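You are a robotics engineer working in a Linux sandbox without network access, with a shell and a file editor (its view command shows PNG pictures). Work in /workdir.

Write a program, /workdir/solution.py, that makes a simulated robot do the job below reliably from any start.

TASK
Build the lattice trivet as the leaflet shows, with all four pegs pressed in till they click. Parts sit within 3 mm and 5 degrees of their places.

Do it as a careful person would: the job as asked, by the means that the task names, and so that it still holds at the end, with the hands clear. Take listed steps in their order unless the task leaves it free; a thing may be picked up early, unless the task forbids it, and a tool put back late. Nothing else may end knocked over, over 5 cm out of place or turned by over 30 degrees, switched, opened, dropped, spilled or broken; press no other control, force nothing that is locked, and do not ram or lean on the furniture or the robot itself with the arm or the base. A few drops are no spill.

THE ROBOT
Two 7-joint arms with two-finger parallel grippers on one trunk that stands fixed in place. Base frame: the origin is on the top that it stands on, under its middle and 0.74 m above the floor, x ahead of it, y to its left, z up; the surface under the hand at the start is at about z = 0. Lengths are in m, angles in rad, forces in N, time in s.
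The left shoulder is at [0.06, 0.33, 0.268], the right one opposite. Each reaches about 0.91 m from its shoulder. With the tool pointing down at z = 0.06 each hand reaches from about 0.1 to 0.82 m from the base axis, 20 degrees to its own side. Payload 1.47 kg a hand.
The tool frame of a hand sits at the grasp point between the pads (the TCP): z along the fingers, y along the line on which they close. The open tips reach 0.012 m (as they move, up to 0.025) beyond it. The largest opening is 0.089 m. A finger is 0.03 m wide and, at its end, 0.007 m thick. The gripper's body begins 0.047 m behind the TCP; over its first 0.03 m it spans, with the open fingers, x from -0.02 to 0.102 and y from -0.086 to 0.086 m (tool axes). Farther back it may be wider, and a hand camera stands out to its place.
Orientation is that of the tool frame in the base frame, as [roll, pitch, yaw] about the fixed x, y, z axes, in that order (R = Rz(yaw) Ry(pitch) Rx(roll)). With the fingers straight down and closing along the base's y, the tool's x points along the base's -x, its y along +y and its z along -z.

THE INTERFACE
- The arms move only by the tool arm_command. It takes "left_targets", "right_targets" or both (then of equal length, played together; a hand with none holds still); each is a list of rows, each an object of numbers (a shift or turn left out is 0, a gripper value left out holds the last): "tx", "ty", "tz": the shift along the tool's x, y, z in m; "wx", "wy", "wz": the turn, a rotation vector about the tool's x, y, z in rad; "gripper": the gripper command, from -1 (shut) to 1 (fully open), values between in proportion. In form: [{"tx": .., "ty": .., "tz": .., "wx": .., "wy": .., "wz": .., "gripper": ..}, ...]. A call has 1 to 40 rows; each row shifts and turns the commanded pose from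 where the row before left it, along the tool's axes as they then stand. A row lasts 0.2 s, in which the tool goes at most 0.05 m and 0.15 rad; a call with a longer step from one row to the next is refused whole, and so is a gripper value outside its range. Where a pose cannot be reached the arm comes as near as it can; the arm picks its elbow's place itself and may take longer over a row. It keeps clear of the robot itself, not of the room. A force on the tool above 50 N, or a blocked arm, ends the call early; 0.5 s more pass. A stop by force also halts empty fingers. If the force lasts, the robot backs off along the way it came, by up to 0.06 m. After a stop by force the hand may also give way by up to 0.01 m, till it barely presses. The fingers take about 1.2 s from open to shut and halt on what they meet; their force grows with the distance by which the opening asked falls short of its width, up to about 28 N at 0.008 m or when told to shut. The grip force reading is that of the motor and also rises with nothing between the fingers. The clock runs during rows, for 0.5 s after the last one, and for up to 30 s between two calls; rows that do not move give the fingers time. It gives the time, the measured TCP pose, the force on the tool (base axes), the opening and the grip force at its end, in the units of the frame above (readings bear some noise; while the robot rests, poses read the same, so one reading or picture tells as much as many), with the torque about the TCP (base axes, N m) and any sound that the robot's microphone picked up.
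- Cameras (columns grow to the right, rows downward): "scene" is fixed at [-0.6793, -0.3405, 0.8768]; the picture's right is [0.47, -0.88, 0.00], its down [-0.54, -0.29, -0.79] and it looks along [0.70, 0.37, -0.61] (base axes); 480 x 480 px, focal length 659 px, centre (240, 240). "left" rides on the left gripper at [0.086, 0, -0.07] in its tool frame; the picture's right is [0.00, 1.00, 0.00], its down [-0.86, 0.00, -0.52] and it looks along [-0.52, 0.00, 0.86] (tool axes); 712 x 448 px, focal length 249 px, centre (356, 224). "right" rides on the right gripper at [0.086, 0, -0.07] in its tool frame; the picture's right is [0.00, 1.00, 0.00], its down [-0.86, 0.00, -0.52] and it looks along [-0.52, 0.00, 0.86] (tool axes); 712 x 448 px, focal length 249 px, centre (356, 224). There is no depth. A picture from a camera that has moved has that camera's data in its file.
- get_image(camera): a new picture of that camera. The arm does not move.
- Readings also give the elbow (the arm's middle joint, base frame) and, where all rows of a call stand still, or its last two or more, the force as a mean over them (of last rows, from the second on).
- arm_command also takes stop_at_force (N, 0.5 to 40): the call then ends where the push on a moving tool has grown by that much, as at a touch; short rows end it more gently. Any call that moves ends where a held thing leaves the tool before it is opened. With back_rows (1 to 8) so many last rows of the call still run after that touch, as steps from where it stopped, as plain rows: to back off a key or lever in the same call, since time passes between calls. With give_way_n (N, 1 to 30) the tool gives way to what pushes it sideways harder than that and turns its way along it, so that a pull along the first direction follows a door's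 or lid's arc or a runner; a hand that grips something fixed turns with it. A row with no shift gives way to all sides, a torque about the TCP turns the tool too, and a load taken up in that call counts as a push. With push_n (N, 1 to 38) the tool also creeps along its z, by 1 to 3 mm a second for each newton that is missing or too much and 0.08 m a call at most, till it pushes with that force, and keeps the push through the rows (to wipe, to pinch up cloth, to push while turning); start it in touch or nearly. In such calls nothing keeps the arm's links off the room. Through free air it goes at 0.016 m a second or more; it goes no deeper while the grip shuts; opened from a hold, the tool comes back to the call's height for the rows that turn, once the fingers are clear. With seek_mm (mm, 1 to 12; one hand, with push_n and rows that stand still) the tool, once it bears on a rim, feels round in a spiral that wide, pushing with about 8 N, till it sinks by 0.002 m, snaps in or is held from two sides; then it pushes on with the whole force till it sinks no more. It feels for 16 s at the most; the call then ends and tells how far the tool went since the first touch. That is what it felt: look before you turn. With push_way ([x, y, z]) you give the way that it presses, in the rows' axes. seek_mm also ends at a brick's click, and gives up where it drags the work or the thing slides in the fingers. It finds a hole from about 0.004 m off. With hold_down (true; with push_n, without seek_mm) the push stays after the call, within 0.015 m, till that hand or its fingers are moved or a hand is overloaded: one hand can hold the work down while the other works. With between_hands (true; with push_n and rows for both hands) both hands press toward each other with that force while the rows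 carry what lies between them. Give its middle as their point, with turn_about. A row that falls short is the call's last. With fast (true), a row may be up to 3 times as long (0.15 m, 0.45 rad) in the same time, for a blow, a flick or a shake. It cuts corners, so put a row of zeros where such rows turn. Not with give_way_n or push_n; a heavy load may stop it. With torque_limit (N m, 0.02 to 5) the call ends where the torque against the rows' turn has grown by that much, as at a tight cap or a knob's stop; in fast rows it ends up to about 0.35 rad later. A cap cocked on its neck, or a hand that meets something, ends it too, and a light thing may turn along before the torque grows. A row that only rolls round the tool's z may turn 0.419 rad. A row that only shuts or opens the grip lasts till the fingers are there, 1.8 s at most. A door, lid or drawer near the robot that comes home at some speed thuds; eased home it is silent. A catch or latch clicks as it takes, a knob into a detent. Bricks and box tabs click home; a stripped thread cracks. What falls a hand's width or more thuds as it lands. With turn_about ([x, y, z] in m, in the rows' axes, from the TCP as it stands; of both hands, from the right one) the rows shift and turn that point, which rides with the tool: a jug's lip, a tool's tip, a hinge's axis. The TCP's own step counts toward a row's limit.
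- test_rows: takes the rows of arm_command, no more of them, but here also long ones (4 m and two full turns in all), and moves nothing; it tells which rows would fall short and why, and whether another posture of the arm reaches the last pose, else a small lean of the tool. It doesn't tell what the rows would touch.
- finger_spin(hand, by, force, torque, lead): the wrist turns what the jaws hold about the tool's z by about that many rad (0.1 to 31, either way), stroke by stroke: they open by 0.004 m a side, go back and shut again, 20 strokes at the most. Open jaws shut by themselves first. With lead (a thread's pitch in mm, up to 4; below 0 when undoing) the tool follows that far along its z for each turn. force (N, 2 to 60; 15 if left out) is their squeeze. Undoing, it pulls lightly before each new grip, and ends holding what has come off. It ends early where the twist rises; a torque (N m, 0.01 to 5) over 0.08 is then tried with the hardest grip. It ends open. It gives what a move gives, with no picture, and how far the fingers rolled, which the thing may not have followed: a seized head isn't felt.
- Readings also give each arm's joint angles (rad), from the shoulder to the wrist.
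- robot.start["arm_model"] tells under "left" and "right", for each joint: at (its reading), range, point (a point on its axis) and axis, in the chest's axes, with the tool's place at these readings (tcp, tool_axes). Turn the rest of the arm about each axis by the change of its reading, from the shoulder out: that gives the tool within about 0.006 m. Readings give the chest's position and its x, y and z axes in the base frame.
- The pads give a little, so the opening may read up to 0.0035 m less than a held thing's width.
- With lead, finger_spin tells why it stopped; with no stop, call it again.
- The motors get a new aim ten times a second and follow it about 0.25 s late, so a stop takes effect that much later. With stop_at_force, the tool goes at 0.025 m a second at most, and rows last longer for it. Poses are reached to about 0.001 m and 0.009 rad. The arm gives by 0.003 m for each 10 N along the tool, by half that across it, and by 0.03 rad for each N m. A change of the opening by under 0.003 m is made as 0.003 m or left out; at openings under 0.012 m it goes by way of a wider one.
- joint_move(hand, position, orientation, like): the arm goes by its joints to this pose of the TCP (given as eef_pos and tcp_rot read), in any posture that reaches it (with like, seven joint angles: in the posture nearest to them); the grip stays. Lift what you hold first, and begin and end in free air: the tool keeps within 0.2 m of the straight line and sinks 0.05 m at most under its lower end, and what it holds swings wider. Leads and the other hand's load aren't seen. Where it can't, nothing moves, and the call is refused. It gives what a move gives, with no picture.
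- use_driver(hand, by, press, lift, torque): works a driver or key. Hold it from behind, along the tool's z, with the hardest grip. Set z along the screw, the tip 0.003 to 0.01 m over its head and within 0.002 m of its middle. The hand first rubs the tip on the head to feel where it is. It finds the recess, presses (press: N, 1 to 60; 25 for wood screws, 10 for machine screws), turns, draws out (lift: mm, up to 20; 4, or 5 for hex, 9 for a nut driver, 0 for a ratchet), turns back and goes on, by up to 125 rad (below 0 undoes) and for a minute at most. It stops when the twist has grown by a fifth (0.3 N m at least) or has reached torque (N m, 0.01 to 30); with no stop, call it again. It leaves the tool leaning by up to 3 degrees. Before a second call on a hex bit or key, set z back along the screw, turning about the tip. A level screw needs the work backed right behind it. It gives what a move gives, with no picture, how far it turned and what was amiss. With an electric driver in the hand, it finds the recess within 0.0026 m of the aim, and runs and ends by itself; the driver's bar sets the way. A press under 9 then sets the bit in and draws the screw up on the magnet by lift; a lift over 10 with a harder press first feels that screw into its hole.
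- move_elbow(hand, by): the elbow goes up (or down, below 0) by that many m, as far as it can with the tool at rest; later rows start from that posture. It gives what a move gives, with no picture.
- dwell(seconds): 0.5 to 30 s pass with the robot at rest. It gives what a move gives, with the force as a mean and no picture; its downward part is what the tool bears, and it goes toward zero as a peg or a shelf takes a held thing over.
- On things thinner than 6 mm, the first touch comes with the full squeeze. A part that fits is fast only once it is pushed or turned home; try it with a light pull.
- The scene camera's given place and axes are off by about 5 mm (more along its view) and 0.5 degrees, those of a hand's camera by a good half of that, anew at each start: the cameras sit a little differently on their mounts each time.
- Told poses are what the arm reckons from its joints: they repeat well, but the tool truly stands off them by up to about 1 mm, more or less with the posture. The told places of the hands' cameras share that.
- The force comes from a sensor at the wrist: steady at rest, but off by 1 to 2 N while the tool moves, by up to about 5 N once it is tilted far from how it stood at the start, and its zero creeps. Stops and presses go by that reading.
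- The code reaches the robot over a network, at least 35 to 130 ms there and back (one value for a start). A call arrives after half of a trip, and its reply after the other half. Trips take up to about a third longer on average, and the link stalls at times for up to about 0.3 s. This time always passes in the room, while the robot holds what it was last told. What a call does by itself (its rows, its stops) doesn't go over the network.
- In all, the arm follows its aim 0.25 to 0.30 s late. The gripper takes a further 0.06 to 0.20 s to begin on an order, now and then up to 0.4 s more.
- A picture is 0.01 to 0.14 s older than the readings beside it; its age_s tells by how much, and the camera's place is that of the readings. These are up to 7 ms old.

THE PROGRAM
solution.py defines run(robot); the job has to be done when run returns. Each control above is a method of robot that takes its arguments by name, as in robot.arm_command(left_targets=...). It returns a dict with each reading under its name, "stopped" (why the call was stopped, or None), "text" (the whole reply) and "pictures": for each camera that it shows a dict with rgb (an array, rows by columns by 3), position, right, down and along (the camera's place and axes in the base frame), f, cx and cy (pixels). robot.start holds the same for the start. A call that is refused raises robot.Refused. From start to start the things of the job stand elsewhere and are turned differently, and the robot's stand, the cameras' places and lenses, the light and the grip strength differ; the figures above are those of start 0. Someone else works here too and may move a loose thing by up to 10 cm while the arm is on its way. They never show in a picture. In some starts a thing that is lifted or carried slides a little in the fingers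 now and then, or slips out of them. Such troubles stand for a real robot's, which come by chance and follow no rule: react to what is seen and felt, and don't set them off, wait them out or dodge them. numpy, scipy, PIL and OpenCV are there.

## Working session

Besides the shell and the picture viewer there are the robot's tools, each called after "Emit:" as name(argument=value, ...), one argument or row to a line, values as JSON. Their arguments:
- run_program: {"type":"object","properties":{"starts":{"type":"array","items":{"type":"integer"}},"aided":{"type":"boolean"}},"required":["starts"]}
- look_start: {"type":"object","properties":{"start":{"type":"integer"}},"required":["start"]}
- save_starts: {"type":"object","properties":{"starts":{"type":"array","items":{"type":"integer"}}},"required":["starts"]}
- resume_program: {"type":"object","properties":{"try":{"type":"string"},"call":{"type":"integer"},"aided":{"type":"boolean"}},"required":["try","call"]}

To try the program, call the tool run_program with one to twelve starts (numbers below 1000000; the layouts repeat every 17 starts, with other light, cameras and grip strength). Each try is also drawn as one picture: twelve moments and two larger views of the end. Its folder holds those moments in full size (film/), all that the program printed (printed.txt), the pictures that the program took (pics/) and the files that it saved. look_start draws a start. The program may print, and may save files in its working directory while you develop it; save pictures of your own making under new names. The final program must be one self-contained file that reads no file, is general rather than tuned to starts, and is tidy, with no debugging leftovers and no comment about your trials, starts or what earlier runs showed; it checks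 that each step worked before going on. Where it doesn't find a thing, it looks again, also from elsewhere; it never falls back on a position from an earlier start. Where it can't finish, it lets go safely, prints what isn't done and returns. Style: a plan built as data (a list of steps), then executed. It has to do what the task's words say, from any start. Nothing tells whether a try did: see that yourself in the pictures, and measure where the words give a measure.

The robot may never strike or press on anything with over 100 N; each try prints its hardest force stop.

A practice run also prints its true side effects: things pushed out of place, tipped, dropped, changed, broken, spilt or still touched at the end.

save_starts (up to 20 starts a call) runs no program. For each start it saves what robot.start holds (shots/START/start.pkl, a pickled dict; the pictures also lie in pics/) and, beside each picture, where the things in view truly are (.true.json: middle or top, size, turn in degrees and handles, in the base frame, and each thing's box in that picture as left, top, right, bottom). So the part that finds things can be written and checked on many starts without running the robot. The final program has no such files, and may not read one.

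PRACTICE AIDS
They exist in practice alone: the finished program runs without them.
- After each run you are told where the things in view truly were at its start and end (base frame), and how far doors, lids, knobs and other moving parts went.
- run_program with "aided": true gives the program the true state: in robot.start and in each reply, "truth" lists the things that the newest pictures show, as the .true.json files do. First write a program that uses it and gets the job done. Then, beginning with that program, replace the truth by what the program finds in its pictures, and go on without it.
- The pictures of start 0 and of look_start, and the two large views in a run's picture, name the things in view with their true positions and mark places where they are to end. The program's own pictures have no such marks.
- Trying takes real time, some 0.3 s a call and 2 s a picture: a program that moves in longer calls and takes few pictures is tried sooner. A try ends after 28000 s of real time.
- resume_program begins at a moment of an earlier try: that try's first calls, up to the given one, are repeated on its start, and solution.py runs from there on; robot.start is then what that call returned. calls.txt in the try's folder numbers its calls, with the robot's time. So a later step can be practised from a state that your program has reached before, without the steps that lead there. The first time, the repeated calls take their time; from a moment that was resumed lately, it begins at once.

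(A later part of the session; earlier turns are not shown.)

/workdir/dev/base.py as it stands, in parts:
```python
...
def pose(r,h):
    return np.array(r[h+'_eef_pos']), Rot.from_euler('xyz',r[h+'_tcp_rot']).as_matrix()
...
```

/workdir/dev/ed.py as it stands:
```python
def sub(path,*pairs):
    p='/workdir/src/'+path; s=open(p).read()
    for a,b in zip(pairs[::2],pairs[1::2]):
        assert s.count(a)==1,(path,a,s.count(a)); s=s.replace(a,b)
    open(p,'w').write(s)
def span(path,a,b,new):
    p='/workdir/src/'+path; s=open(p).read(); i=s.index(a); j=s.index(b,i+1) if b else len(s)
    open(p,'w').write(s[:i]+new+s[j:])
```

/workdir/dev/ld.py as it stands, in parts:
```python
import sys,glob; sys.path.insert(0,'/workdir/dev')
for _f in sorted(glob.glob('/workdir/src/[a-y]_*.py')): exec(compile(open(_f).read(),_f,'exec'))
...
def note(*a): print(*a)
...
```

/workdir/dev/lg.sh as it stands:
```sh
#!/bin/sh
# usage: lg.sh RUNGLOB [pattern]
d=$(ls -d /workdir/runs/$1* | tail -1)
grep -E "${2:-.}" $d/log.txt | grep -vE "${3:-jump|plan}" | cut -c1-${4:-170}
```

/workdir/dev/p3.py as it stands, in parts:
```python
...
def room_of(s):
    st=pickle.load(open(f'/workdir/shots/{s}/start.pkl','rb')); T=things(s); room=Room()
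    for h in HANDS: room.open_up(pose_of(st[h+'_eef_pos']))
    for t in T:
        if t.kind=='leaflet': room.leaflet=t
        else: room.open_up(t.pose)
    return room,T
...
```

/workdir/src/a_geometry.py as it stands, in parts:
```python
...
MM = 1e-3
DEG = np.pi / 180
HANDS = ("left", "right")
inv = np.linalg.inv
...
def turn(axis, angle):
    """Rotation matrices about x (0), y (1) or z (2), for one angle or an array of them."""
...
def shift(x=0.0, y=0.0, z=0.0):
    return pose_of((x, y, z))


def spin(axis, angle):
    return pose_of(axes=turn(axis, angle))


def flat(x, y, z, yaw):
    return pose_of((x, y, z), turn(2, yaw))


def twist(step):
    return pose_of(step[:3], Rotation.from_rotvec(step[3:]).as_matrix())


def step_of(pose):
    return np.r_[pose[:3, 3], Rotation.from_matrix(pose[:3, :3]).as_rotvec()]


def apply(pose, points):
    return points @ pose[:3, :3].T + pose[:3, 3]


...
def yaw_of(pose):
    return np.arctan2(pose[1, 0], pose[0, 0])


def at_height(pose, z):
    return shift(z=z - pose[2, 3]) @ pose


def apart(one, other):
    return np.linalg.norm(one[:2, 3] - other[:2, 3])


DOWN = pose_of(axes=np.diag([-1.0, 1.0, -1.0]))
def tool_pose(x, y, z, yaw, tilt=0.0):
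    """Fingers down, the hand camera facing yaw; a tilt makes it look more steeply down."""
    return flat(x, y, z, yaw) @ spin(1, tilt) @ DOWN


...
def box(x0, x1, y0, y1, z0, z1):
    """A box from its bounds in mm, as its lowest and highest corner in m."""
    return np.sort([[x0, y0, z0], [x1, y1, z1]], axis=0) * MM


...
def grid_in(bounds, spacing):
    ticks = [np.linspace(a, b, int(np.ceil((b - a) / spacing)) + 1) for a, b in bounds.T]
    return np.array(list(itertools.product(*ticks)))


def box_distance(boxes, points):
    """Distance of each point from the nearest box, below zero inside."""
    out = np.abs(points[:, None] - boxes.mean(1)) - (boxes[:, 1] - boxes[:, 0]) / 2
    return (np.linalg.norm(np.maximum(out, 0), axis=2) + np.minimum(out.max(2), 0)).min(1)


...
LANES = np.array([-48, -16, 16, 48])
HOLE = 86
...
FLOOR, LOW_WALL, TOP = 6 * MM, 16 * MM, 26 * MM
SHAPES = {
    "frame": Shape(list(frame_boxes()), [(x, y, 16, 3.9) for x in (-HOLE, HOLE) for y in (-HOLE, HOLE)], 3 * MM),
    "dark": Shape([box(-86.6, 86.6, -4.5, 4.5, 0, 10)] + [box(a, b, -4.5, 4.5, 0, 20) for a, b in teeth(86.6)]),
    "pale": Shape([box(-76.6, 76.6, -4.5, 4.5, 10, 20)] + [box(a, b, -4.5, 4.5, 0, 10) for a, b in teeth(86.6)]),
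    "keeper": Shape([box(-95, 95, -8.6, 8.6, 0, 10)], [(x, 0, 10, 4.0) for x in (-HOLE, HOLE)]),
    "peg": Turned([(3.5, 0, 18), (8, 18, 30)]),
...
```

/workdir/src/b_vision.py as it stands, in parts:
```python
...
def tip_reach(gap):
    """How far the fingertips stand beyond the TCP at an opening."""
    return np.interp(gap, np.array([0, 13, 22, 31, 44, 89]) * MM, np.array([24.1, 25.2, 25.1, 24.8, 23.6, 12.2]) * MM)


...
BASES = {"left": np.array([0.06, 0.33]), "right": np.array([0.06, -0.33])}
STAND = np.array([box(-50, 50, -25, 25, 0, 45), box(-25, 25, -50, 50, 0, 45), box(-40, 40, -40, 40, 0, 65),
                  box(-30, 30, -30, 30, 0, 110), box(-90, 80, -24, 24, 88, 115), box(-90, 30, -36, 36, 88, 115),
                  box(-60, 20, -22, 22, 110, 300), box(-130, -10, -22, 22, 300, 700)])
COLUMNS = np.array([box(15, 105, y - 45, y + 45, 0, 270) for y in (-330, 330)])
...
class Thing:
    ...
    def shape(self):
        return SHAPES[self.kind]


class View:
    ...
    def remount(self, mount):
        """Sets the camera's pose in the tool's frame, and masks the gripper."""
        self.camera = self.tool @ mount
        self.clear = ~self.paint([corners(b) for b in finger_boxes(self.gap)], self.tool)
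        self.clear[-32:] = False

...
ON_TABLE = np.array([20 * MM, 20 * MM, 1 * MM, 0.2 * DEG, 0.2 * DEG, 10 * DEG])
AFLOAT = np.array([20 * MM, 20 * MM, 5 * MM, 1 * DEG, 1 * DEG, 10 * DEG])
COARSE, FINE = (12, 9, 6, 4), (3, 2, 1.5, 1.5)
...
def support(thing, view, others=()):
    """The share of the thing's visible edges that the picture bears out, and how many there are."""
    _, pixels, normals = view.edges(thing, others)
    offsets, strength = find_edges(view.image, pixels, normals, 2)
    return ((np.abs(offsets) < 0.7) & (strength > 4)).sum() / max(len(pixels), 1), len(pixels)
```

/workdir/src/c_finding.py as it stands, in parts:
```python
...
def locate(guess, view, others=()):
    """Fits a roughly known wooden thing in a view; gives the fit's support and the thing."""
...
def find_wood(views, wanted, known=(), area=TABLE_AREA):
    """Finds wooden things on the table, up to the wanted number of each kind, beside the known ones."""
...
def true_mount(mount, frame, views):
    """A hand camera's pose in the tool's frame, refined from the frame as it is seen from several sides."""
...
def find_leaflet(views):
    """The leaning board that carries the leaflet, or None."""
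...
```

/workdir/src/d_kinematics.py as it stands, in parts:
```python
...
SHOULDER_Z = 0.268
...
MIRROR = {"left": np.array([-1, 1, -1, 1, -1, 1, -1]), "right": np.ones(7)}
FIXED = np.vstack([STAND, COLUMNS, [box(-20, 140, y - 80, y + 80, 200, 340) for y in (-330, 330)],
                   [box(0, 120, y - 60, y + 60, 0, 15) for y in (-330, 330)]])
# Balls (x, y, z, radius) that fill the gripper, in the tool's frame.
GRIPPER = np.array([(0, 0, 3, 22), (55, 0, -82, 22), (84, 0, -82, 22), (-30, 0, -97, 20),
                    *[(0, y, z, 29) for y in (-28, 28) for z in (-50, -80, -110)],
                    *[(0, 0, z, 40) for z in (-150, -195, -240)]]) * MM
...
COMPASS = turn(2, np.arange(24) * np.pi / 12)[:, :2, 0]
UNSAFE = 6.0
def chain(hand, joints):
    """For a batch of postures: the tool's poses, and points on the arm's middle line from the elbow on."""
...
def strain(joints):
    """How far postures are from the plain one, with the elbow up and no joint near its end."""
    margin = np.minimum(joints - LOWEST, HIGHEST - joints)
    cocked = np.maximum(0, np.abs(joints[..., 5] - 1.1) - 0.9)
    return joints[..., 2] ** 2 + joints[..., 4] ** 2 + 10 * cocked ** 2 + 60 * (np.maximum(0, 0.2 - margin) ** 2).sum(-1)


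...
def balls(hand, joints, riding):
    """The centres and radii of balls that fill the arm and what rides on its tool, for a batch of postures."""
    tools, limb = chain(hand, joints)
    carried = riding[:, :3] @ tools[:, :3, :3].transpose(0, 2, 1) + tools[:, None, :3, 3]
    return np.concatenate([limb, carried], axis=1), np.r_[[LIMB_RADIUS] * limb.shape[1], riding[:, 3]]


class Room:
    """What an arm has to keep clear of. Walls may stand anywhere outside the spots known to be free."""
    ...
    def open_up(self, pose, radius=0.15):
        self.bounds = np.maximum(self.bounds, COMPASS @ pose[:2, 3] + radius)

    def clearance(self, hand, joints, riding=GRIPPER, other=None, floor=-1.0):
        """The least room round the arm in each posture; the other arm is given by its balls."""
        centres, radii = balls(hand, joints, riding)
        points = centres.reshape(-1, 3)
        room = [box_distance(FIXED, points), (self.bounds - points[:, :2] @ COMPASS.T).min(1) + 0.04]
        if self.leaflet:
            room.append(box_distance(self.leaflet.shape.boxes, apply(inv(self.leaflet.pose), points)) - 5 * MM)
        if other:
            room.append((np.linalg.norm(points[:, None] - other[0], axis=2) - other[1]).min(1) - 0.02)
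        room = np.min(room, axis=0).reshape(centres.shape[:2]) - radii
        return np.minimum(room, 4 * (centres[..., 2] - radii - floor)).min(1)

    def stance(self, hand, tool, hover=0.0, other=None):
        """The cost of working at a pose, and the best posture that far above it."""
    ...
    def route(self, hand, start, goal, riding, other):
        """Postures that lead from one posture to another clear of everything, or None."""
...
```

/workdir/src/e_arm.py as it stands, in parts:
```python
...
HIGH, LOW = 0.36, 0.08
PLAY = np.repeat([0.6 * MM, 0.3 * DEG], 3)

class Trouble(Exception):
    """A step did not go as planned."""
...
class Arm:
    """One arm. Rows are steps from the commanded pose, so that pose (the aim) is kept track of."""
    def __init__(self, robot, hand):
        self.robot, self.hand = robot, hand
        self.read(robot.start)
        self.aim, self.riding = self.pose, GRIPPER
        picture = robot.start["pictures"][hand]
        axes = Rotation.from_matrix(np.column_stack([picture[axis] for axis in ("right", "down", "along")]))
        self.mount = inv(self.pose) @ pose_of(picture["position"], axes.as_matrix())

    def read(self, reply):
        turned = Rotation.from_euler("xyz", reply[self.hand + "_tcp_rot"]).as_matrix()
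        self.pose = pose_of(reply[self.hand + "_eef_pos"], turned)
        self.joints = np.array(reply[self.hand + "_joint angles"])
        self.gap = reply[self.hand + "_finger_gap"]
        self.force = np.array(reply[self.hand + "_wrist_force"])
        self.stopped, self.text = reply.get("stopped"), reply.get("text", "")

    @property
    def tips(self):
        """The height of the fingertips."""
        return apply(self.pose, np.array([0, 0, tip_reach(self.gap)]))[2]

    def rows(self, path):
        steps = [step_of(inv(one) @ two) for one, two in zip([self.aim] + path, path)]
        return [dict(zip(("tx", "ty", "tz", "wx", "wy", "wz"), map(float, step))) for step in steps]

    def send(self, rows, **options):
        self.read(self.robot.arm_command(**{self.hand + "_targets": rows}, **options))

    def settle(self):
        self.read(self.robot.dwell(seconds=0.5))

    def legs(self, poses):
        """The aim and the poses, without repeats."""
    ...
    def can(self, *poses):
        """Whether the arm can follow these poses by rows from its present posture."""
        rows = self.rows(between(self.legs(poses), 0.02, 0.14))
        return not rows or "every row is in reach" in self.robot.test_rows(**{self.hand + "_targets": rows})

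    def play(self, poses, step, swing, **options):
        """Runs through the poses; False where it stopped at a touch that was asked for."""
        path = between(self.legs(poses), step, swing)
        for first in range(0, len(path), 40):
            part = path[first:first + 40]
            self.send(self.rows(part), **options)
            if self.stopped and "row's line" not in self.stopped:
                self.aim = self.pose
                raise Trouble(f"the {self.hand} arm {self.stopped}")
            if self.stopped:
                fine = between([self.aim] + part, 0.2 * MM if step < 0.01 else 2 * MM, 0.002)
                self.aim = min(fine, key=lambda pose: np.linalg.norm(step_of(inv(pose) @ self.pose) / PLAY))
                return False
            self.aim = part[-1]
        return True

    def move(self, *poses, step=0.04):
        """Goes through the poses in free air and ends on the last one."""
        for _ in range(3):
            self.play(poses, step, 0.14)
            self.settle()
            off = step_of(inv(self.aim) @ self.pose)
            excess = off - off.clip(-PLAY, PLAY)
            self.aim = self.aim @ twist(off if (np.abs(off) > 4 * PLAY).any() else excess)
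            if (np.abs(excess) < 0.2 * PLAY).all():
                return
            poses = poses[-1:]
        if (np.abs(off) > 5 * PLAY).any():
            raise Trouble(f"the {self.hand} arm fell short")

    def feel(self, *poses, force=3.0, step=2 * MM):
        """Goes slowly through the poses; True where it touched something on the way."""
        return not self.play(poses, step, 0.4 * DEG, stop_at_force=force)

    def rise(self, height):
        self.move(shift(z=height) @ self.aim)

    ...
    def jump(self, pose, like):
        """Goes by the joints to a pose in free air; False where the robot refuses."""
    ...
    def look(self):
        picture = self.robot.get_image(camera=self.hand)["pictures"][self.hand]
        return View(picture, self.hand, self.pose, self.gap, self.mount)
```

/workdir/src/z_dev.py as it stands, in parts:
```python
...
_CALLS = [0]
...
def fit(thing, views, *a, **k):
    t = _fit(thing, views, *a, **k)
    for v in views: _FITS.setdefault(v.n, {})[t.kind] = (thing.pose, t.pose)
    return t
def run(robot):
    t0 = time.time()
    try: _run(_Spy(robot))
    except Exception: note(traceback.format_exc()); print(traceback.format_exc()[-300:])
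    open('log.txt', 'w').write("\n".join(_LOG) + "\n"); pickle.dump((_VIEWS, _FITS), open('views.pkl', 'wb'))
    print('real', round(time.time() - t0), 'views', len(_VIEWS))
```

```bash
cd /workdir && python - <<'EOF'
import sys; sys.path.insert(0,'/workdir/dev')
from ed import *
sub('d_kinematics.py','''FIXED = np.vstack([STAND, COLUMNS, [box(-20, 140, y - 80, y + 80, 200, 340) for y in (-330, 330)],
                   [box(0, 120, y - 60, y + 60, 0, 15) for y in (-330, 330)]])
''','''FIXED = np.vstack([STAND, COLUMNS, [box(5, 115, y - 55, y + 55, 0, 15) for y in (-330, 330)]])
''','''        if self.leaflet:
''','''        room += [np.linalg.norm(points - np.r_[BASES[side], SHOULDER_Z], axis=1) - (0.06 if side == hand else 0.09)
                 for side in HANDS]
        if self.leaflet:
''','60 * (np.maximum(0, 0.2 - margin) ** 2).sum(-1)','80 * (np.maximum(0, 0.2 - margin) ** 2).sum(-1)')
sub('e_arm.py','PLAY = np.repeat([0.6 * MM, 0.3 * DEG], 3)','PLAY = np.repeat([0.9 * MM, 0.4 * DEG], 3)',
'''        self.aim = self.pose
        note("jump"''','''        self.aim = self.pose if self.stopped else pose
        note("jump"''')
EOF
cat > src/f_job.py <<'EOF'


# ---------------------------------------------------------------- the job

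VIEWPOINTS = {"left": [(0.40, 0.42, 180, 18), (0.40, 0.31, 180, 18), (0.32, 0.12, 150, 18)],
              "right": [(0.33, -0.13, 180, 15), (0.33, -0.02, 180, 15), (0.21, -0.04, 240, 0)]}
KIT = {"dark": 4, "pale": 4, "keeper": 2, "block": 1}
# How far the fingertips reach down a part's sides. They must stay above the lattice, whose cells are too small.
GRIP_DEPTH = {"dark": 13 * MM, "pale": 6 * MM, "keeper": 5.5 * MM, "peg": 8 * MM}
# Grips as (mm along the part, degrees of lean, how much worse than the best).
BAR_GRIPS = [(0, 0, 0.0), (-32, 0, 0.4), (-62, 0, 1.2), (32, 0, 1.3), (62, 0, 2.2)]
PEG_GRIPS = [(0, 0, 0.0), (0, 20, 1.5), (0, -20, 1.5)]
CARRY = 45 * MM
RELAY = 2.0
IN_HAND = np.array([1 * MM, 2 * MM, 0.5 * MM, 0.3 * DEG, 0.4 * DEG, 1.5 * DEG])
IN_FRAME = np.array([3 * MM, 3 * MM, 5 * MM, 1 * DEG, 3 * DEG, 3 * DEG])


def grips(kind):
    """The tool's poses in a part's frame at which it can be held, each with its drawback."""
    size = SHAPES[kind].size
    return [(shift(along * MM, 0, size[2] - GRIP_DEPTH[kind]) @ spin(1, lean * DEG) @ shift(z=tip_reach(size[1])) @ DOWN,
             drawback) for along, lean, drawback in (PEG_GRIPS if kind == "peg" else BAR_GRIPS)]


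def same_poses(kind, pose):
    """The poses that a part's symmetry makes alike."""
    return [pose @ spin(2, angle * DEG) for angle in range(0, 360, 45 if kind == "peg" else 180)]


@dataclass
class Carry:
    """A way to move a loose part: by which arm and grip, from which of its poses, to which goal (None: a free spot)."""
    effort: float
    arm: Arm
    grip: np.ndarray
    source: Thing
    start: np.ndarray
    goal: np.ndarray


class Job:
    def __init__(self, robot):
        self.arms = {hand: Arm(robot, hand) for hand in HANDS}
        self.room = Room()
        self.frame = self.working = None
        self.views, self.loose, self.placed = [], [], []
        for arm in self.arms.values():
            self.room.open_up(arm.pose)

    # ------------------------------------------------------------ getting about

    def other(self, arm):
        return self.arms[HANDS[arm.hand == "left"]]

    def travel(self, arm, pose, hover=0.0):
        """Takes the hand to that height above a pose, in a posture fit to work there; False where there is no way."""
        other = self.other(arm).balls()
        cost, posture = self.room.stance(arm.hand, pose, hover, other)
        track = self.room.route(arm.hand, arm.joints, posture, arm.riding, other) if cost < UNSAFE else None
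        if track is None:
            note("no way", arm.hand, cost, pose[:3, 3])
            return False
        stops = [*chain(arm.hand, np.array(track))[0][:-1], shift(z=hover) @ pose]
        return all(arm.jump(stop, joints) for stop, joints in zip(stops, track))

    def park(self, arm):
        """Takes the hand up and as far to its own side as the room is known to allow."""
        side, spots = np.sign(BASES[arm.hand][1]), []
        for bearing, yaw in itertools.product(np.arange(-15, 91, 15) * DEG * side, (110 * DEG, -110 * DEG)):
            spot = tool_pose(*BASES[arm.hand] + 0.27 * turn(2, bearing)[:2, 0], HIGH, bearing + yaw)
            spots.append((self.room.stance(arm.hand, spot)[0] - bearing * side, spot))
        if not any(self.travel(arm, spot) for _, spot in sorted(spots, key=lambda spot: spot[0])[:4]):
            raise Trouble(f"the {arm.hand} arm cannot make room")

    def take_turn(self, arm):
        if arm is not self.working:
            self.park(self.other(arm))
            self.working = arm

    # ------------------------------------------------------------ looking

    def built(self):
        """The frame and what sits in it, in the base frame."""
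        return [self.frame] + [Thing(part.kind, self.frame.pose @ part.pose) for part in self.placed]

    def overview(self, arm, swing=0.0):
        self.take_turn(arm)
        return [arm.look() for x, y, yaw, tilt in VIEWPOINTS[arm.hand]
                if self.travel(arm, tool_pose(x, y, HIGH, yaw * DEG + swing, tilt * DEG))]

    def see_frame(self, view, in_hand=()):
        before, others = self.frame.pose, [*self.built()[1:], *in_hand]
        share, frame = locate(self.frame, view, others)
        if share < 0.55:
            raise Trouble("the frame is not where it was")
        self.frame = fit(frame, [view], FINE[1:], AFLOAT * (1, 1, 1, 0.3, 0.3, 1), others)
        note("frame", support(self.frame, view, others), step_of(inv(before) @ self.frame.pose) * 1e3)

    def ready_hands(self):
        for arm in self.arms.values():
            arm.grip(22 * MM)

    def find_frame(self):
        for swing, arm in itertools.product((0, 0.7, -0.7), self.arms.values()):
            self.views += self.overview(arm, swing)
            self.room.leaflet = self.room.leaflet or find_leaflet(self.views)
            for self.frame in find_wood(self.views, {"frame": 1}):
                return self.room.open_up(self.frame.pose, 0.2)
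        raise Trouble("the frame is not to be seen")

    def calibrate(self, hand):
        """Measures the camera's mounting on the frame, and its height by touching the table inside it."""
        arm, views = self.arms[hand], []
        self.take_turn(arm)
        x, y = self.frame.pose[:2, 3]
        home = np.arctan2(*(BASES[hand] - (x, y))[::-1])
        for swing in (-80, 0, 80):
            if self.travel(arm, tool_pose(x, y, 0.14, home + swing * DEG)):
                views.append(arm.look())
                self.see_frame(views[-1])
        if len(views) < 2:
            raise Trouble(f"the {hand} hand cannot look at the frame")
        arm.mount = true_mount(arm.mount, self.frame, views)
        views[-1].remount(arm.mount)
        self.frame = fit(self.frame, views[-1:], COARSE[2:] + FINE, AFLOAT)
        arm.move(at_height(arm.aim, tip_reach(arm.gap) + 12 * MM))
        touched = arm.feel(shift(z=-20 * MM) @ arm.aim, force=2.0)
        arm.settle()
        error = arm.tips - self.frame.pose[2, 3]
        note("touch", hand, touched, error, arm.force, step_of(arm.mount) * 1e3)
        arm.move(at_height(arm.aim, 0.14))
        if not touched or abs(error) > 5 * MM:
            raise Trouble("the table is not felt where it is seen")
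        arm.mount = inv(views[-1].tool) @ shift(z=error) @ views[-1].camera
        self.views += views
        for view in self.views:
            view.remount(self.arms[view.hand].mount)

    def missing(self):
        counts = {kind: count - sum(thing.kind == kind for thing in self.loose + self.placed)
                  for kind, count in KIT.items()}
        return {kind: count for kind, count in counts.items() if count > 0}

    def take_stock(self, views):
        """Adds the missing parts that the views show to the loose ones."""
        found = find_wood(views, self.missing(), self.built() + [t for t in self.loose if t.kind != "peg"])
        self.loose += found
        for thing in found:
            self.room.open_up(thing.pose)
        for block in [thing for thing in found if thing.kind == "block"]:
            self.loose += [Thing("peg", block.pose @ shift(x * MM, 0, 4 * MM)) for x in (-75, -25, 25, 75)]
        note("found", [(t.kind, *np.round(t.pose[:2, 3], 3)) for t in found], self.room.leaflet is not None, self.missing())

    def find_parts(self):
        self.views += self.overview(self.arms["right"])
        self.room.leaflet = find_leaflet(self.views) or self.room.leaflet
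        self.take_stock(self.views)

    # ------------------------------------------------------------ fetching

    def easiest(self, arm, kind, pose, grip):
        """The cost of holding a part at a pose by this grip, and the way round in which it is least."""
        options = []
        for alike in same_poses(kind, pose):
            cost, posture = self.room.stance(arm.hand, alike @ grip, CARRY)
            options.append((cost if posture is None else cost + 0.05 * abs(posture[6]), alike))
        return min(options, key=lambda option: option[0])

    def carries(self, kind, seat):
        """Ways to bring a loose part of this kind to its seat, or to where the other hand can; the easiest first."""
        ways = [(arm, *grip) for arm in self.arms.values() for grip in grips(kind)]
        puts = [self.easiest(arm, kind, seat, grip) for arm, grip, _ in ways]
        found = []
        for source in [thing for thing in self.loose if thing.kind == kind]:
            for (arm, grip, drawback), (put, goal) in zip(ways, puts):
                take, start = self.easiest(arm, kind, source.pose, grip)
                effort = take + drawback + 0.5 * (arm is not self.working) + apart(start, seat)
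                if take < UNSAFE and put < UNSAFE:
                    found.append(Carry(effort + put, arm, grip, source, start, goal))
                if take < UNSAFE and kind != "peg":
                    effort += RELAY + min(put + way[2] for way, (put, _) in zip(ways, puts) if way[0] is not arm)
                    found.append(Carry(effort, arm, grip, source, start, None))
        found.sort(key=lambda carry: carry.effort)
        note("plan", kind, [(round(c.effort, 1), c.arm.hand[0], round(c.grip[0, 3] * 1e3), c.goal is None) for c in found[:4]])
        return found[:10]

    def reach_part(self, kind, seat):
        """Brings a hand over a part that it can carry."""
        for carry in self.carries(kind, seat):
            self.take_turn(carry.arm)
            tool = carry.start @ carry.grip
            if self.travel(carry.arm, tool, CARRY) and carry.arm.can(tool):
                return carry
            note("cannot", carry.arm.hand)
        raise Trouble("no hand can carry the part")

    def pick(self, carry):
        """Takes the part and lifts it."""
        arm, kind = carry.arm, carry.source.kind
        width = SHAPES[kind].size[1]
        arm.grip(width + 14 * MM)
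        view = arm.look()
        if kind == "peg":
            block = [thing for thing in self.loose if thing.kind == "block"][0]
            share, seen = locate(block, view, [thing for thing in self.loose if thing.kind == "peg"])
            part = Thing("peg", seen.pose @ inv(block.pose) @ carry.start)
            part = fit(part, [view], FINE, ON_TABLE * (0.1, 0.1, 0.3, 1, 1, 0.01), [seen])
            share = support(part, view, [seen])[0]
        else:
            share, part = locate(Thing(kind, carry.start), view)
            part = fit(part, [view], FINE[1:], AFLOAT * (1, 1, 1, 0.2, 0.2, 1))
        note("see", kind, share, step_of(inv(carry.start) @ part.pose) * 1e3, part.pose[2, 3] * 1e3)
        if share < (0.3 if kind == "peg" else 0.55):
            raise Trouble("the part is not where it was")
        tool = flat(*part.pose[:3, 3], yaw_of(part.pose)) @ carry.grip
        arm.move(at_height(tool, arm.aim[2, 3]), shift(z=GRIP_DEPTH[kind] + 5 * MM) @ tool)
        if arm.feel(tool, force=4.0, step=4 * MM):
            arm.rise(CARRY)
            raise Trouble("the fingers met something beside the part")
        arm.grip(0)
        note("grip", arm.gap * 1e3, step_of(inv(tool) @ arm.pose) * 1e3)
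        if abs(arm.gap - width) > 4 * MM:
            raise Trouble("the fingers did not close on the part")
        self.loose = [thing for thing in self.loose if thing is not carry.source]
        held = inv(arm.pose) @ part.pose
        arm.held = Thing(kind, shift(y=-held[1, 3]) @ held)
        arm.move(shift(z=CARRY) @ arm.aim, step=0.015)
        self.see_held(arm, arm.look())

    def see_held(self, arm, view):
        part = fit(arm.load(), [view], FINE, IN_HAND, self.built())
        note("held", support(part, view, self.built()), step_of(inv(arm.load().pose) @ part.pose) * 1e3)
        arm.held = Thing(part.kind, inv(arm.pose) @ part.pose)

    def let_go(self, arm):
        arm.grip(arm.held.shape.size[1] + 8 * MM)
        arm.held = None

    def set_down(self, arm):
        """Puts the held part on a free spot of the table that both hands can reach."""
        kind, grip = arm.held.kind, inv(arm.held.pose)
        outline = grid_in(arm.held.shape.bounds * (1, 1, 0), 20 * MM)
        spots = []
        for x, y, yaw in itertools.product(np.arange(0.14, 0.55, 0.03), np.arange(-0.2, 0.45, 0.03), range(0, 180, 30)):
            spot = flat(x, y, 0, yaw * DEG)
            room = min(box_distance(thing.shape.bounds[None], apply(inv(thing.pose) @ spot, outline)).min()
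                       for thing in [self.frame, *self.loose])
            if room > 25 * MM and self.room.on_table(apply(spot, outline)):
                spots.append((max(abs(apart(spot, shift(*base)) - 0.42) for base in BASES.values()) - min(room, 0.05), spot))
        options = []
        for drawback, spot in sorted(spots, key=lambda spot: spot[0])[:20]:
            cost, spot = self.easiest(arm, kind, spot, grip)
            options.append((drawback + cost + self.easiest(self.other(arm), kind, spot, grips(kind)[0][0])[0], spot))
        for _, spot in sorted(options, key=lambda option: option[0])[:4]:
            if self.travel(arm, spot @ grip, CARRY):
                self.see_held(arm, arm.look())
                tool = spot @ inv(arm.held.pose)
                arm.move(shift(z=8 * MM) @ tool)
                arm.feel(shift(z=-3 * MM) @ tool, force=2.0)
                self.loose.append(Thing(kind, spot))
                self.let_go(arm)
                return arm.rise(CARRY)
        raise Trouble("there is no free spot for the part")

    # ------------------------------------------------------------ placing

    def line_up(self, arm, slot, offset):
        """Brings the held part to an offset from its slot by sight; gives the slot's pose in the base frame."""
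        for again in (False, True):
            view = arm.look()
            self.see_held(arm, view)
            self.see_frame(view, [arm.load()])
            tool = self.frame.pose @ slot @ offset @ inv(arm.held.pose)
            arm.move(*[at_height(tool, arm.aim[2, 3])] * (not again), tool, step=0.015)
        return self.frame.pose @ slot

    def lower_slat(self, arm, slot):
        """Dips the near end into its pocket and slides it to the pocket's back, so that the far end clears."""
        dark = arm.held.kind == "dark"
        rim = (TOP if dark else LOW_WALL) - FLOOR
        seat = self.line_up(arm, slot, shift(z=TOP - FLOOR + 5 * MM))
        end = shift(arm.held.shape.bounds[0, 0])

        def tool(along, depth, tilt):
            return seat @ end @ shift(along * MM, 0, rim - depth * MM) @ spin(1, -tilt * DEG) @ inv(arm.held.pose @ end)

        arm.move(tool(1, -2.5, 4), step=0.015)
        for goal in (tool(1, 2.5, 4), tool(-1, 2.5, 4), tool(-1, 3, 0), tool(-0.3, 18.5 if dark else 4, 0)):
            touched = arm.feel(goal, force=8)
            note("entered", touched, arm.force, step_of(inv(seat) @ arm.load().pose) * 1e3)
            if touched:
                break
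        arm.settle()
        note("rest", arm.force, step_of(inv(seat) @ arm.load().pose) * 1e3)
        self.see_held(arm, arm.look())
        return not touched and arm.force[2] < 2.5

    def lower_keeper(self, arm, slot):
        """Comes down just outside the high walls' ends, then moves in against them."""
        outward = np.sign(slot[1, 3] * slot[1, 1])
        seat = self.line_up(arm, slot, shift(0, outward * 1.5 * MM, 15 * MM))
        low = shift(z=seat[2, 3] + 11 * MM - arm.tips) @ at_height(arm.aim, arm.pose[2, 3])
        touched = arm.feel(low, shift(*-outward * 1.7 * MM * seat[:3, 1]) @ low, force=4)
        note("entered", touched, arm.force, step_of(inv(seat) @ arm.load().pose) * 1e3)
        return not touched

    def lower_peg(self, arm, slot):
        seat = self.line_up(arm, slot, shift(z=24 * MM))
        for force in (4, 8):
            touched = arm.feel(seat @ inv(arm.held.pose), force=force)
            note("entered", touched, arm.force, step_of(inv(seat) @ arm.load().pose) * 1e3)
        arm.look()
        return True

    def press_home(self, arm, kind, slot):
        seat = self.frame.pose @ slot
        top = seat[2, 3] + SHAPES[kind].size[2]
        self.let_go(arm)
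        arm.rise(top + 22 * MM - arm.tips)
        arm.grip(0)
        if kind == "peg":
            arm.look()
            for force in (10, 20, 30, 40):
                touched = arm.feel(shift(z=top - 15 * MM - arm.tips) @ arm.aim, force=force)
                note("press", touched, (arm.tips - top) * 1e3, arm.force, [l for l in arm.text.split("\n") if not l.startswith(("left", "right", "chest"))])
        else:
            for force in (6, 14):
                touched = arm.feel(shift(z=top - 8 * MM - arm.tips) @ arm.aim, force=force)
                note("press", touched, (arm.tips - top) * 1e3, arm.force)
                if arm.tips - top < 1.2 * MM:
                    break
        high = arm.tips - top
        arm.move(at_height(arm.aim, LOW))
        arm.grip(22 * MM)
        view = arm.look()
        self.see_frame(view, [Thing(kind, seat)])
        seat = self.frame.pose @ slot
        part = fit(Thing(kind, seat), [view], FINE, IN_FRAME, self.built())
        note("seated", support(part, view, self.built()), step_of(inv(seat) @ part.pose) * 1e3)
        if high > 2 * MM and kind != "peg":
            raise Trouble("the part does not sit in its place")
        self.placed.append(Thing(kind, slot))

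    def install(self, kind, slot):
        for _ in range(3):
            carry = self.reach_part(kind, self.frame.pose @ slot)
            self.pick(carry)
            if carry.goal is not None:
                break
            self.set_down(carry.arm)
        else:
            raise Trouble("no hand can carry the part")
        arm, slot = carry.arm, inv(self.frame.pose) @ carry.goal
        for _ in range(3):
            if not self.travel(arm, self.frame.pose @ slot @ carry.grip, CARRY - slot[2, 3]):
                raise Trouble("there is no way to the frame")
            if {"keeper": self.lower_keeper, "peg": self.lower_peg}.get(kind, self.lower_slat)(arm, slot) or _ == 2:
                break
            arm.move(at_height(arm.aim, CARRY + carry.grip[2, 3]), step=0.015)
        self.press_home(arm, kind, slot)


PLAN = [
    ("ready the hands", Job.ready_hands, ()),
    ("find the frame", Job.find_frame, ()),
    *[(f"calibrate the {hand} hand", Job.calibrate, (hand,)) for hand in HANDS],
    ("find the parts", Job.find_parts, ()),
    *[(f"lay dark slat {i + 1}", Job.install, ("dark", flat(0, y * MM, FLOOR, 0))) for i, y in enumerate(LANES)],
    *[(f"lay pale slat {i + 1}", Job.install, ("pale", flat(x * MM, 0, FLOOR, np.pi / 2))) for i, x in enumerate(LANES)],
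    *[(f"lay keeper {i + 1}", Job.install, ("keeper", flat(0, y * MM, LOW_WALL, 0))) for i, y in enumerate((-HOLE, HOLE))],
    *[(f"press in peg {i + 1}", Job.install, ("peg", flat(x * MM, y * MM, TOP - 18 * MM, 0)))
      for i, (y, x) in enumerate(itertools.product((-HOLE, HOLE), repeat=2))],
]


def run(robot):
    job = Job(robot)
    for name, action, arguments in dev_plan(job, PLAN):
        try:
            action(job, *arguments)
        except Trouble as trouble:
            note("TROUBLE", trouble)
            print(name, trouble)
            arm = job.working
            arm.look()
            if not arm.held or arm.gap < 3 * MM:
                arm.move(at_height(arm.aim, max(arm.aim[2, 3], 0.16)))
                arm.look()
            return
EOF
python - <<'EOF'
import sys; sys.path.insert(0,'/workdir/dev')
from ed import *
sub('e_arm.py','self.aim, self.riding = self.pose, GRIPPER','self.aim, self.held, self.still = self.pose, None, True',
'''    def rows(self, path):''','''    @property
    def riding(self):
        return np.vstack([GRIPPER, self.held.shape.balls(self.held.pose)]) if self.held else GRIPPER

    def load(self):
        """The held part in the base frame."""
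        return Thing(self.held.kind, self.pose @ self.held.pose)

    def rows(self, path):''',
'''        self.stopped, self.text = reply.get("stopped"), reply.get("text", "")
''','''        self.stopped, self.text, self.still = reply.get("stopped"), reply.get("text", ""), False
''','''        self.read(self.robot.dwell(seconds=0.5))
''','''        if not self.still:
            self.read(self.robot.dwell(seconds=0.5))
            self.still = True
''','''        picture = self.robot.get_image(''','''        self.settle()
        picture = self.robot.get_image(''')
span('e_arm.py','    def move(self','    def feel(','''    def move(self, *poses, step=0.04):
        """Goes through the poses in free air and ends on the last one."""
        for _ in range(3):
            self.play(poses, step, 0.14)
            if (np.abs(step_of(inv(self.aim) @ self.pose)) > PLAY).any():
                self.settle()
            off = step_of(inv(self.aim) @ self.pose)
            excess = off - off.clip(-PLAY, PLAY)
            if not excess.any():
                return
            self.aim = self.aim @ twist(off if (np.abs(off) > 3 * PLAY).any() else excess)
            poses = poses[-1:]
        if (np.abs(off) > 3 * PLAY).any():
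            raise Trouble(f"the {self.hand} arm fell short")

''')
sub('d_kinematics.py','''    def clearance(self''','''    def on_table(self, points):
        """Whether the points lie well inside the known table, clear of the robot and the leaflet."""
        near = box_distance(self.leaflet.shape.boxes, apply(inv(self.leaflet.pose), points)).min() if self.leaflet else 1
        return min(near, box_distance(FIXED, points).min(), (self.bounds - points[:, :2] @ COMPASS.T).min() - 0.06) > 0.04

    def clearance(self''')
s=open('/workdir/src/z_dev.py').read()
s=s.replace("def run(robot):","""RESUME = None
_STATES = {}
def _dump(job):
    T = lambda t: t and (t.kind, t.pose)
    return dict(arms={h: (a.aim, a.mount, T(a.held)) for h, a in job.arms.items()}, bounds=job.room.bounds, leaflet=T(job.room.leaflet), frame=T(job.frame),
                working=job.working and job.working.hand, loose=[T(t) for t in job.loose], placed=[T(t) for t in job.placed], call=_CALLS[0])
def dev_plan(job, plan):
    if RESUME:
        d = pickle.load(open(RESUME[0], 'rb'))[RESUME[1]]; T = lambda t: t and Thing(*t); _CALLS[0] = d['call']
        for h, a in job.arms.items(): a.aim, a.mount, a.held = d['arms'][h][0], d['arms'][h][1], T(d['arms'][h][2])
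        job.room.bounds, job.room.leaflet, job.frame, job.working = d['bounds'], T(d['leaflet']), T(d['frame']), job.arms[d['working']]
        job.loose, job.placed = [T(t) for t in d['loose']], [T(t) for t in d['placed']]
        plan = plan[[p[0] for p in plan].index(RESUME[1]):]
    for p in plan:
        note("STEP", p[0]); _STATES[p[0]] = _dump(job); yield p
def run(robot):""").replace("    print('real'","    pickle.dump(_STATES, open('states.pkl', 'wb'))\n    print('real'")
open('/workdir/src/z_dev.py','w').write(s)
EOF
python - <<'EOF'
import sys; sys.path.insert(0,'/workdir/dev')
from ed import *
sub('e_arm.py','''        picture = robot.start["pictures"][hand]
''','''        picture = (robot.start.get("pictures") or {}).get(hand) or robot.get_image(camera=hand)["pictures"][hand]
''')
EOF
sh build.sh; cat > dev/p2.py <<'EOF'
from p3 import *
import ld
class FA:
    def __init__(s,h): s.hand=h
for s in map(int,sys.argv[1:]):
    j=Job.__new__(Job); j.room,T=room_of(s); j.arms={h:FA(h) for h in HANDS}; j.working=j.arms['right']
    j.frame=[t for t in T if t.kind=='frame'][0]; j.loose=[t for t in T if t.kind in('dark','pale','keeper','peg')]
    out=[]; t0=time.time()
    ld.note=lambda *a: out.append(a[2][0] if a[2] else None)
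    for name,act,args in PLAN[5:]:
        if not any(t.kind==args[0] for t in j.loose): continue
        c=j.carries(args[0],j.frame.pose@args[1])
        if c: j.loose=[t for t in j.loose if t is not c[0].source]; j.working=c[0].arm
    print(s,round(time.time()-t0,1),' '.join('None' if o is None else f'{o[0]}{o[1]}{o[2] or ""}{"R"*o[3]}' for o in out))
EOF
cd dev; python p2.py $(seq 0 16) | cut -c1-150 | head -20
```

```text
0 3.5 0.3r 0.7r-32 0.9l 0.5l 0.2l 0.3l 0.4l 0.9l-32 1.8l-32 0.9l 0.3l 0.8r 0.1r 0.1r
1 3.4 0.2r 0.3r 0.9l 0.4l 0.2l 0.3l 0.4l 2.4l-32 2.5lR 0.5l 0.7l 1.2r 0.1r 0.2r
2 3.8 0.3r 0.3r 0.3r 1.0l 0.2l 0.4l 0.5l 0.6l-32 1.9l-32 2.1l-32 0.8r 0.3r 0.2r 0.1r
3 3.6 0.3r 0.3r 0.8r-32 0.9l 0.2l 0.3l 0.3l 0.5l 1.8l-32 1.1l 0.5l 0.8r 0.1r 0.3r
4 3.6 0.3r 0.3r 0.8r-32 0.9l 0.2l 0.3l 0.3l 0.4l 1.0l 2.0l-32 0.8r 0.3r 0.1r 0.2r
5 3.4 0.2r 0.8l 0.4l 0.4l 0.2l 0.3l 0.3l 0.7l-32 1.8l 0.6l 0.7l 0.8r 0.2r 0.1r
6 3.9 0.3r 0.3r 0.4r 0.9l 0.3l 0.5l 0.6l 1.5l-32 2.4lR 1.4l-32 0.8l 0.8r 0.1r 0.2r
7 3.7 0.2r 0.3r 0.9l 0.4l 0.3l 0.4l 0.5l 0.7l-32 0.8l 0.7l 0.3l 0.8r 0.1r 0.1r
8 3.7 0.3r 0.3r 0.9l 0.4l 0.2l 0.4l 0.6l 0.6l 1.0l 2.6l-62 0.8r 0.3r 0.2r 0.2r
9 3.6 0.2r 0.3r 0.3r 0.9l 0.2l 0.3l 0.5l 0.6l-32 1.6l-32 2.8l-62 0.8r 0.3r 0.2r 0.2r
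10 3.7 0.2r 0.3r 0.3r 0.9l 0.2l 0.4l 0.6l 0.6l-32 0.7l 1.4l-32 0.6l 0.3l 0.1l 0.1l
11 3.4 0.2r 0.8r-32 0.9l 0.4l 0.2l 0.3l 0.3l 0.7l-32 1.7l-32 0.4l 0.4l 0.8r 0.1r 0.1r
12 3.3 0.7r 2.4l-62 2.6l-62 2.6l-62 0.8r 0.3r 0.3r 0.3r 3.7lR 0.7l 5.8r-9 0.3r 0.2r 0.1r
13 3.3 0.2r 1.0l 0.4l 0.4l 0.4l 0.6l-32 0.6l-32 1.7l-62 2.4lR 0.5l 0.8r 0.3r 0.1r 0.1r
14 3.1 0.2r 0.7r-32 0.9l 0.5l 0.2l 0.3l 0.4l 6.0l-62 1.1l-32 1.3l 0.3l 0.8r 0.1r 0.3r
15 3.5 0.3r 0.3r 0.9l 0.4l 0.3l 0.3l 0.6l-32 0.6l 0.6l 1.0l 0.5l 0.3l 0.2l 0.1l
16 3.4 0.3r 0.3r 0.9l 0.4l 0.3l 0.3l 0.4l 0.6l-32 1.5l-32 0.5l 0.3l 0.8r 0.2r 0.1r
```

Emit:
run_program(
  starts=[5,7,10],
)

```text
start 5: the program ran to its end; ended at 661 s after 583 calls; force stops 0; side effects: none; picture: runs/018_start5/film.png
truly, at the start (base frame, m): trivet frame middle [0.314, 0.167, 0.013], turned -125.0 degrees; dark slat middle [0.438, 0.237, 0.01], turned -45.0 degrees; pale slat middle [0.206, 0.035, 0.01], turned -44.0 degrees; dark slat middle [0.412, 0.321, 0.01], turned -49.0 degrees; pale slat middle [0.198, -0.038, 0.01], turned -50.0 degrees; dark slat middle [0.463, 0.338, 0.01], turned -52.0 degrees; pale slat middle [0.202, -0.111, 0.01], turned -44.0 degrees; dark slat middle [0.523, 0.335, 0.01], turned -49.0 degrees; pale slat middle [0.129, -0.08, 0.01], turned -45.0 degrees; keeper bar middle [0.547, 0.398, 0.005], turned -50.0 degrees; keeper bar middle [0.098, -0.153, 0.005], turned -21.0 degrees; black peg middle [0.475, 0.051, 0.019], turned -146.0 degrees; black peg middle [0.434, 0.023, 0.019], turned -146.0 degrees; black peg middle [0.393, -0.006, 0.019], turned -146.0 degrees; black peg middle [0.352, -0.034, 0.019], turned -146.0 degrees; lattice trivet leaflet middle [0.551, -0.083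, 0.133], turned -136.0 degrees
truly, at the end (base frame, m): trivet frame middle [0.32, 0.165, 0.013], turned -125.0 degrees; dark slat middle [0.281, 0.192, 0.016], turned -125.0 degrees; pale slat middle [0.348, 0.204, 0.016], turned -35.0 degrees; dark slat middle [0.307, 0.174, 0.016], turned 55.0 degrees; pale slat middle [0.33, 0.177, 0.016], turned -35.0 degrees; dark slat middle [0.333, 0.155, 0.016], turned 55.0 degrees; pale slat middle [0.311, 0.151, 0.016], turned -35.0 degrees; dark slat middle [0.36, 0.137, 0.016], turned 55.0 degrees; pale slat middle [0.293, 0.125, 0.016], turned -35.0 degrees; keeper bar middle [0.249, 0.213, 0.021], turned -125.0 degrees; keeper bar middle [0.391, 0.116, 0.021], turned 55.0 degrees; black peg middle [0.44, 0.186, 0.021], turned -49.0 degrees; black peg middle [0.299, 0.284, 0.022], turned -35.0 degrees; black peg middle [0.342, 0.045, 0.021], turned -80.0 degrees; black peg middle [0.204, 0.137, 0.034], turned 171.0 degrees; peg block middle [0.413, 0.009, 0.009], turned -146.0 degrees
real 823 views 110

start 7: the program ran to its end; ended at 36 s after 30 calls; force stops 0; side effects: none; picture: runs/018_start7/film.png
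truly, at the start (base frame, m): trivet frame middle [0.32, 0.134, 0.013], turned -141.0 degrees; dark slat middle [0.42, 0.25, 0.01], turned -40.0 degrees; pale slat middle [0.147, 0.072, 0.01], turned -42.0 degrees; dark slat middle [0.455, 0.269, 0.01], turned -46.0 degrees; pale slat middle [0.208, -0.05, 0.01], turned -50.0 degrees; dark slat middle [0.474, 0.311, 0.01], turned -48.0 degrees; pale slat middle [0.15, -0.048, 0.01], turned -45.0 degrees; dark slat middle [0.606, 0.278, 0.01], turned -42.0 degrees; pale slat middle [0.138, -0.109, 0.01], turned -47.0 degrees; keeper bar middle [0.508, 0.462, 0.005], turned -74.0 degrees; keeper bar middle [0.073, -0.156, 0.005], turned -17.0 degrees; black peg middle [0.445, 0.017, 0.019], turned -147.0 degrees; black peg middle [0.403, -0.01, 0.019], turned -147.0 degrees; black peg middle [0.362, -0.038, 0.019], turned -147.0 degrees; black peg middle [0.32, -0.066, 0.019], turned -147.0 degrees; lattice trivet leaflet middle [0.501, -0.144, 0.133], turned -130.0 degrees
truly, at the end (base frame, m): trivet frame middle [0.293, 0.179, 0.013], turned -146.0 degrees; dark slat middle [0.42, 0.25, 0.01], turned -40.0 degrees; pale slat middle [0.147, 0.072, 0.01], turned -42.0 degrees; dark slat middle [0.455, 0.269, 0.01], turned -46.0 degrees; pale slat middle [0.208, -0.05, 0.01], turned -50.0 degrees; dark slat middle [0.474, 0.311, 0.01], turned -48.0 degrees; pale slat middle [0.15, -0.048, 0.01], turned -45.0 degrees; dark slat middle [0.606, 0.278, 0.01], turned -42.0 degrees; pale slat middle [0.138, -0.109, 0.01], turned -47.0 degrees; keeper bar middle [0.508, 0.462, 0.005], turned -74.0 degrees; keeper bar middle [0.073, -0.156, 0.005], turned -17.0 degrees; black peg middle [0.445, 0.017, 0.019], turned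 -147.0 degrees; black peg middle [0.403, -0.01, 0.019], turned -147.0 degrees; black peg middle [0.362, -0.038, 0.019], turned -147.0 degrees; black peg middle [0.32, -0.066, 0.019], turned -147.0 degrees; peg block middle [0.382, -0.024, 0.009], turned -147.0 degrees
calibrate the left hand the table is not felt where it is seen
real 28 views 8

start 10: the program ran to its end; ended at 37 s after 30 calls; force stops 0; side effects: none; picture: runs/018_start10/film.png
truly, at the start (base frame, m): trivet frame middle [0.3, 0.1, 0.013], turned -123.0 degrees; dark slat middle [0.403, 0.2, 0.01], turned -44.0 degrees; pale slat middle [0.215, -0.017, 0.01], turned -38.0 degrees; dark slat middle [0.454, 0.211, 0.01], turned -45.0 degrees; pale slat middle [0.147, -0.019, 0.01], turned -47.0 degrees; dark slat middle [0.504, 0.227, 0.01], turned -41.0 degrees; pale slat middle [0.136, -0.077, 0.01], turned -49.0 degrees; dark slat middle [0.555, 0.246, 0.01], turned -37.0 degrees; pale slat middle [0.135, -0.136, 0.01], turned -41.0 degrees; keeper bar middle [0.595, 0.287, 0.005], turned -56.0 degrees; keeper bar middle [0.085, -0.185, 0.005], turned -36.0 degrees; black peg middle [0.475, 0.066, 0.019], turned -136.0 degrees; black peg middle [0.438, 0.032, 0.019], turned -136.0 degrees; black peg middle [0.402, -0.003, 0.019], turned -136.0 degrees; black peg middle [0.366, -0.037, 0.019], turned -136.0 degrees; lattice trivet leaflet middle [0.545, -0.08, 0.133], turned -138.0 degrees
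truly, at the end (base frame, m): trivet frame middle [0.247, 0.114, 0.013], turned -123.0 degrees; dark slat middle [0.403, 0.2, 0.01], turned -44.0 degrees; pale slat middle [0.215, -0.017, 0.01], turned -38.0 degrees; dark slat middle [0.454, 0.211, 0.01], turned -45.0 degrees; pale slat middle [0.147, -0.019, 0.01], turned -47.0 degrees; dark slat middle [0.504, 0.227, 0.01], turned -41.0 degrees; pale slat middle [0.136, -0.077, 0.01], turned -49.0 degrees; dark slat middle [0.555, 0.246, 0.01], turned -37.0 degrees; pale slat middle [0.135, -0.136, 0.01], turned -41.0 degrees; keeper bar middle [0.595, 0.287, 0.005], turned -56.0 degrees; keeper bar middle [0.085, -0.185, 0.005], turned -36.0 degrees; black peg middle [0.475, 0.066, 0.019], turned -136.0 degrees; black peg middle [0.438, 0.032, 0.019], turned -136.0 degrees; black peg middle [0.402, -0.003, 0.019], turned -136.0 degrees; black peg middle [0.366, -0.037, 0.019], turned -136.0 degrees; peg block middle [0.42, 0.014, 0.009], turned -136.0 degrees
calibrate the left hand the table is not felt where it is seen
real 28 views 8
```

```bash
cd /workdir && dev/lg.sh 018_start5 'STEP|TROUBLE|press|seated|entered|rest|!|test|refused|no way|cannot|Error' | cut -c1-150 | tail -n +6 | awk '/keeper 1/,0' | head -70
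```

```text
[72|383] STEP lay keeper 1
[76|402] entered False [-0.4  0.  -0.7] [ 0.17  0.1   6.65 -0.65 -5.09 -5.17]
[76|406] press True 0.5387 [-0.6  0.  -0.3]
[77|410] seated (0.93, 240) [ 0.3  -0.49 -0.05 -0.23 -4.5   0.38]
[77|410] STEP lay keeper 2
[81|429] entered False [-0.2  0.  -0.1] [-0.1   0.39  7.04 -1.41  0.79  0.74]
[81|433] press True 0.554 [-1.2  0.2  0.7]
[82|437] seated (0.86, 250) [-0.06  0.13  0.68  0.64  1.21 -0.95]
[82|437] STEP press in peg 1
[86|456] entered True [-0.5  0.   0.2] [-0.43  0.14 17.42 -1.5   2.08  3.1 ]
[86|457] entered True [-1.4 -0.3 -1.1] [ 0.32 -0.59  4.42 -1.67 -1.92  3.1 ]
[88|465] press True 4.391 [-0.4 -0.3 -0.3] ['time: 528.0', "stopped in row 13 (left hand): the force on the tool changed by as much as was asked; the 
[88|466]    ! arm_command stopped in row 8 (left hand): the force on the tool changed by as much as was asked; the commanded pose now li {'heard': 'sn
[88|466] press True -1.509 [-1.8  0.1  1.5] ['time: 530.2', 'heard: snap', "stopped in row 8 (left hand): the force on the tool changed by as much as 
[88|467] press True -1.409 [-1.4  0.2  1.5] ['time: 532.1', "stopped in row 7 (left hand): the force on the tool changed by as much as was asked; the 
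[88|468] press False -1.708 [-14.9   1.4  37.1] ['time: 534.1']
[89|472] seated (0.83, 42) [ 1.86 -0.29 -6.63  0.3  17.97 -0.05]
[89|472] STEP press in peg 2
[93|491] entered True [-0.9 -0.5 -0.1] [-0.25 -0.04 16.55 -3.26  2.78 -4.37]
[93|492] entered True [-0.7 -0.3  0.2] [-0.5   0.15 16.25 -3.26  2.78 -4.37]
[95|500] press True 11.36 [-0.4 -0.6  1.7] ['time: 567.2', "stopped in row 10 (left hand): the force on the tool changed by as much as was asked; the 
[95|501] press True 11.26 [-1.  -0.2  4.1] ['time: 569.0', "stopped in row 6 (left hand): the force on the tool changed by as much as was asked; the c
[95|502] press True 10.67 [-0.2  0.6  3.4] ['time: 571.4', "stopped in row 9 (left hand): the force on the tool changed by as much as was asked; the c
[95|503] press True 9.674 [-1.2  1.   5.3] ['time: 574.0', "stopped in row 10 (left hand): the force on the tool changed by as much as was asked; the 
[96|509] seated (0.04, 71) [ 0.34 -0.03  0.36 -0.26  4.02 -0.  ]
[96|509] STEP press in peg 3
[100|528] entered True [-0.3 -0.1 -0.3] [ 0.53  0.08 16.93  1.67  2.17  3.26]
[100|529] entered True [-0.3  0.3  0. ] [-0.15  0.05 16.82  1.68  4.17  3.26]
[102|537] press True 3.812 [-0.4  0.   0.1] ['time: 608.5', "stopped in row 14 (left hand): the force on the tool changed by as much as was asked; the
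[102|538] press True 2.612 [-0.6 -0.3  0.5] ['time: 610.5', "stopped in row 7 (left hand): the force on the tool changed by as much as was asked; the 
[102|539]    ! arm_command stopped in row 9 (left hand): the force on the tool changed by as much as was asked; the commanded pose now li {'heard': 's
[102|539] press True -1.888 [-0.5  0.   0.2] ['time: 612.9', 'heard: snap', "stopped in row 9 (left hand): the force on the tool changed by as much as
[102|540] press False -2.589 [-12.4   3.5  33.9] ['time: 614.9']
[103|546] seated (0.5, 44) [ 2.49 -0.05 -5.97 -0.73 55.45  0.02]
[103|546] STEP press in peg 4
[107|565] entered True [-0.3 -0.4 -1.3] [-0.02 -0.23 11.3  -1.62  1.67 -3.17]
[107|566] entered True [ 0.  -0.1 -2. ] [ 0.17 -0.42 10.1  -3.62  1.66 -3.17]
[109|576] press True 4.357 [-0.1  0.3  0.1] ['time: 651.5', "stopped in row 13 (left hand): the force on the tool changed by as much as was asked; the
[109|577]    ! arm_command stopped in row 8 (left hand): the force on the tool changed by as much as was asked; the commanded pose now li {'heard': 's
[109|577] press True 2.357 [-0.4  0.5 -0.1] ['time: 653.6', 'heard: snap', "stopped in row 8 (left hand): the force on the tool changed by as much as 
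[109|578] press True -1.244 [-0.4  0.2  0.7] ['time: 656.1', "stopped in row 9 (left hand): the force on the tool changed by as much as was asked; the
[109|579] press False -1.643 [-9.9  9.  31.8] ['time: 658.1']
[110|583] seated (0.66, 53) [ -0.62   0.52  -3.32   3.1  -17.58   0.66]
```

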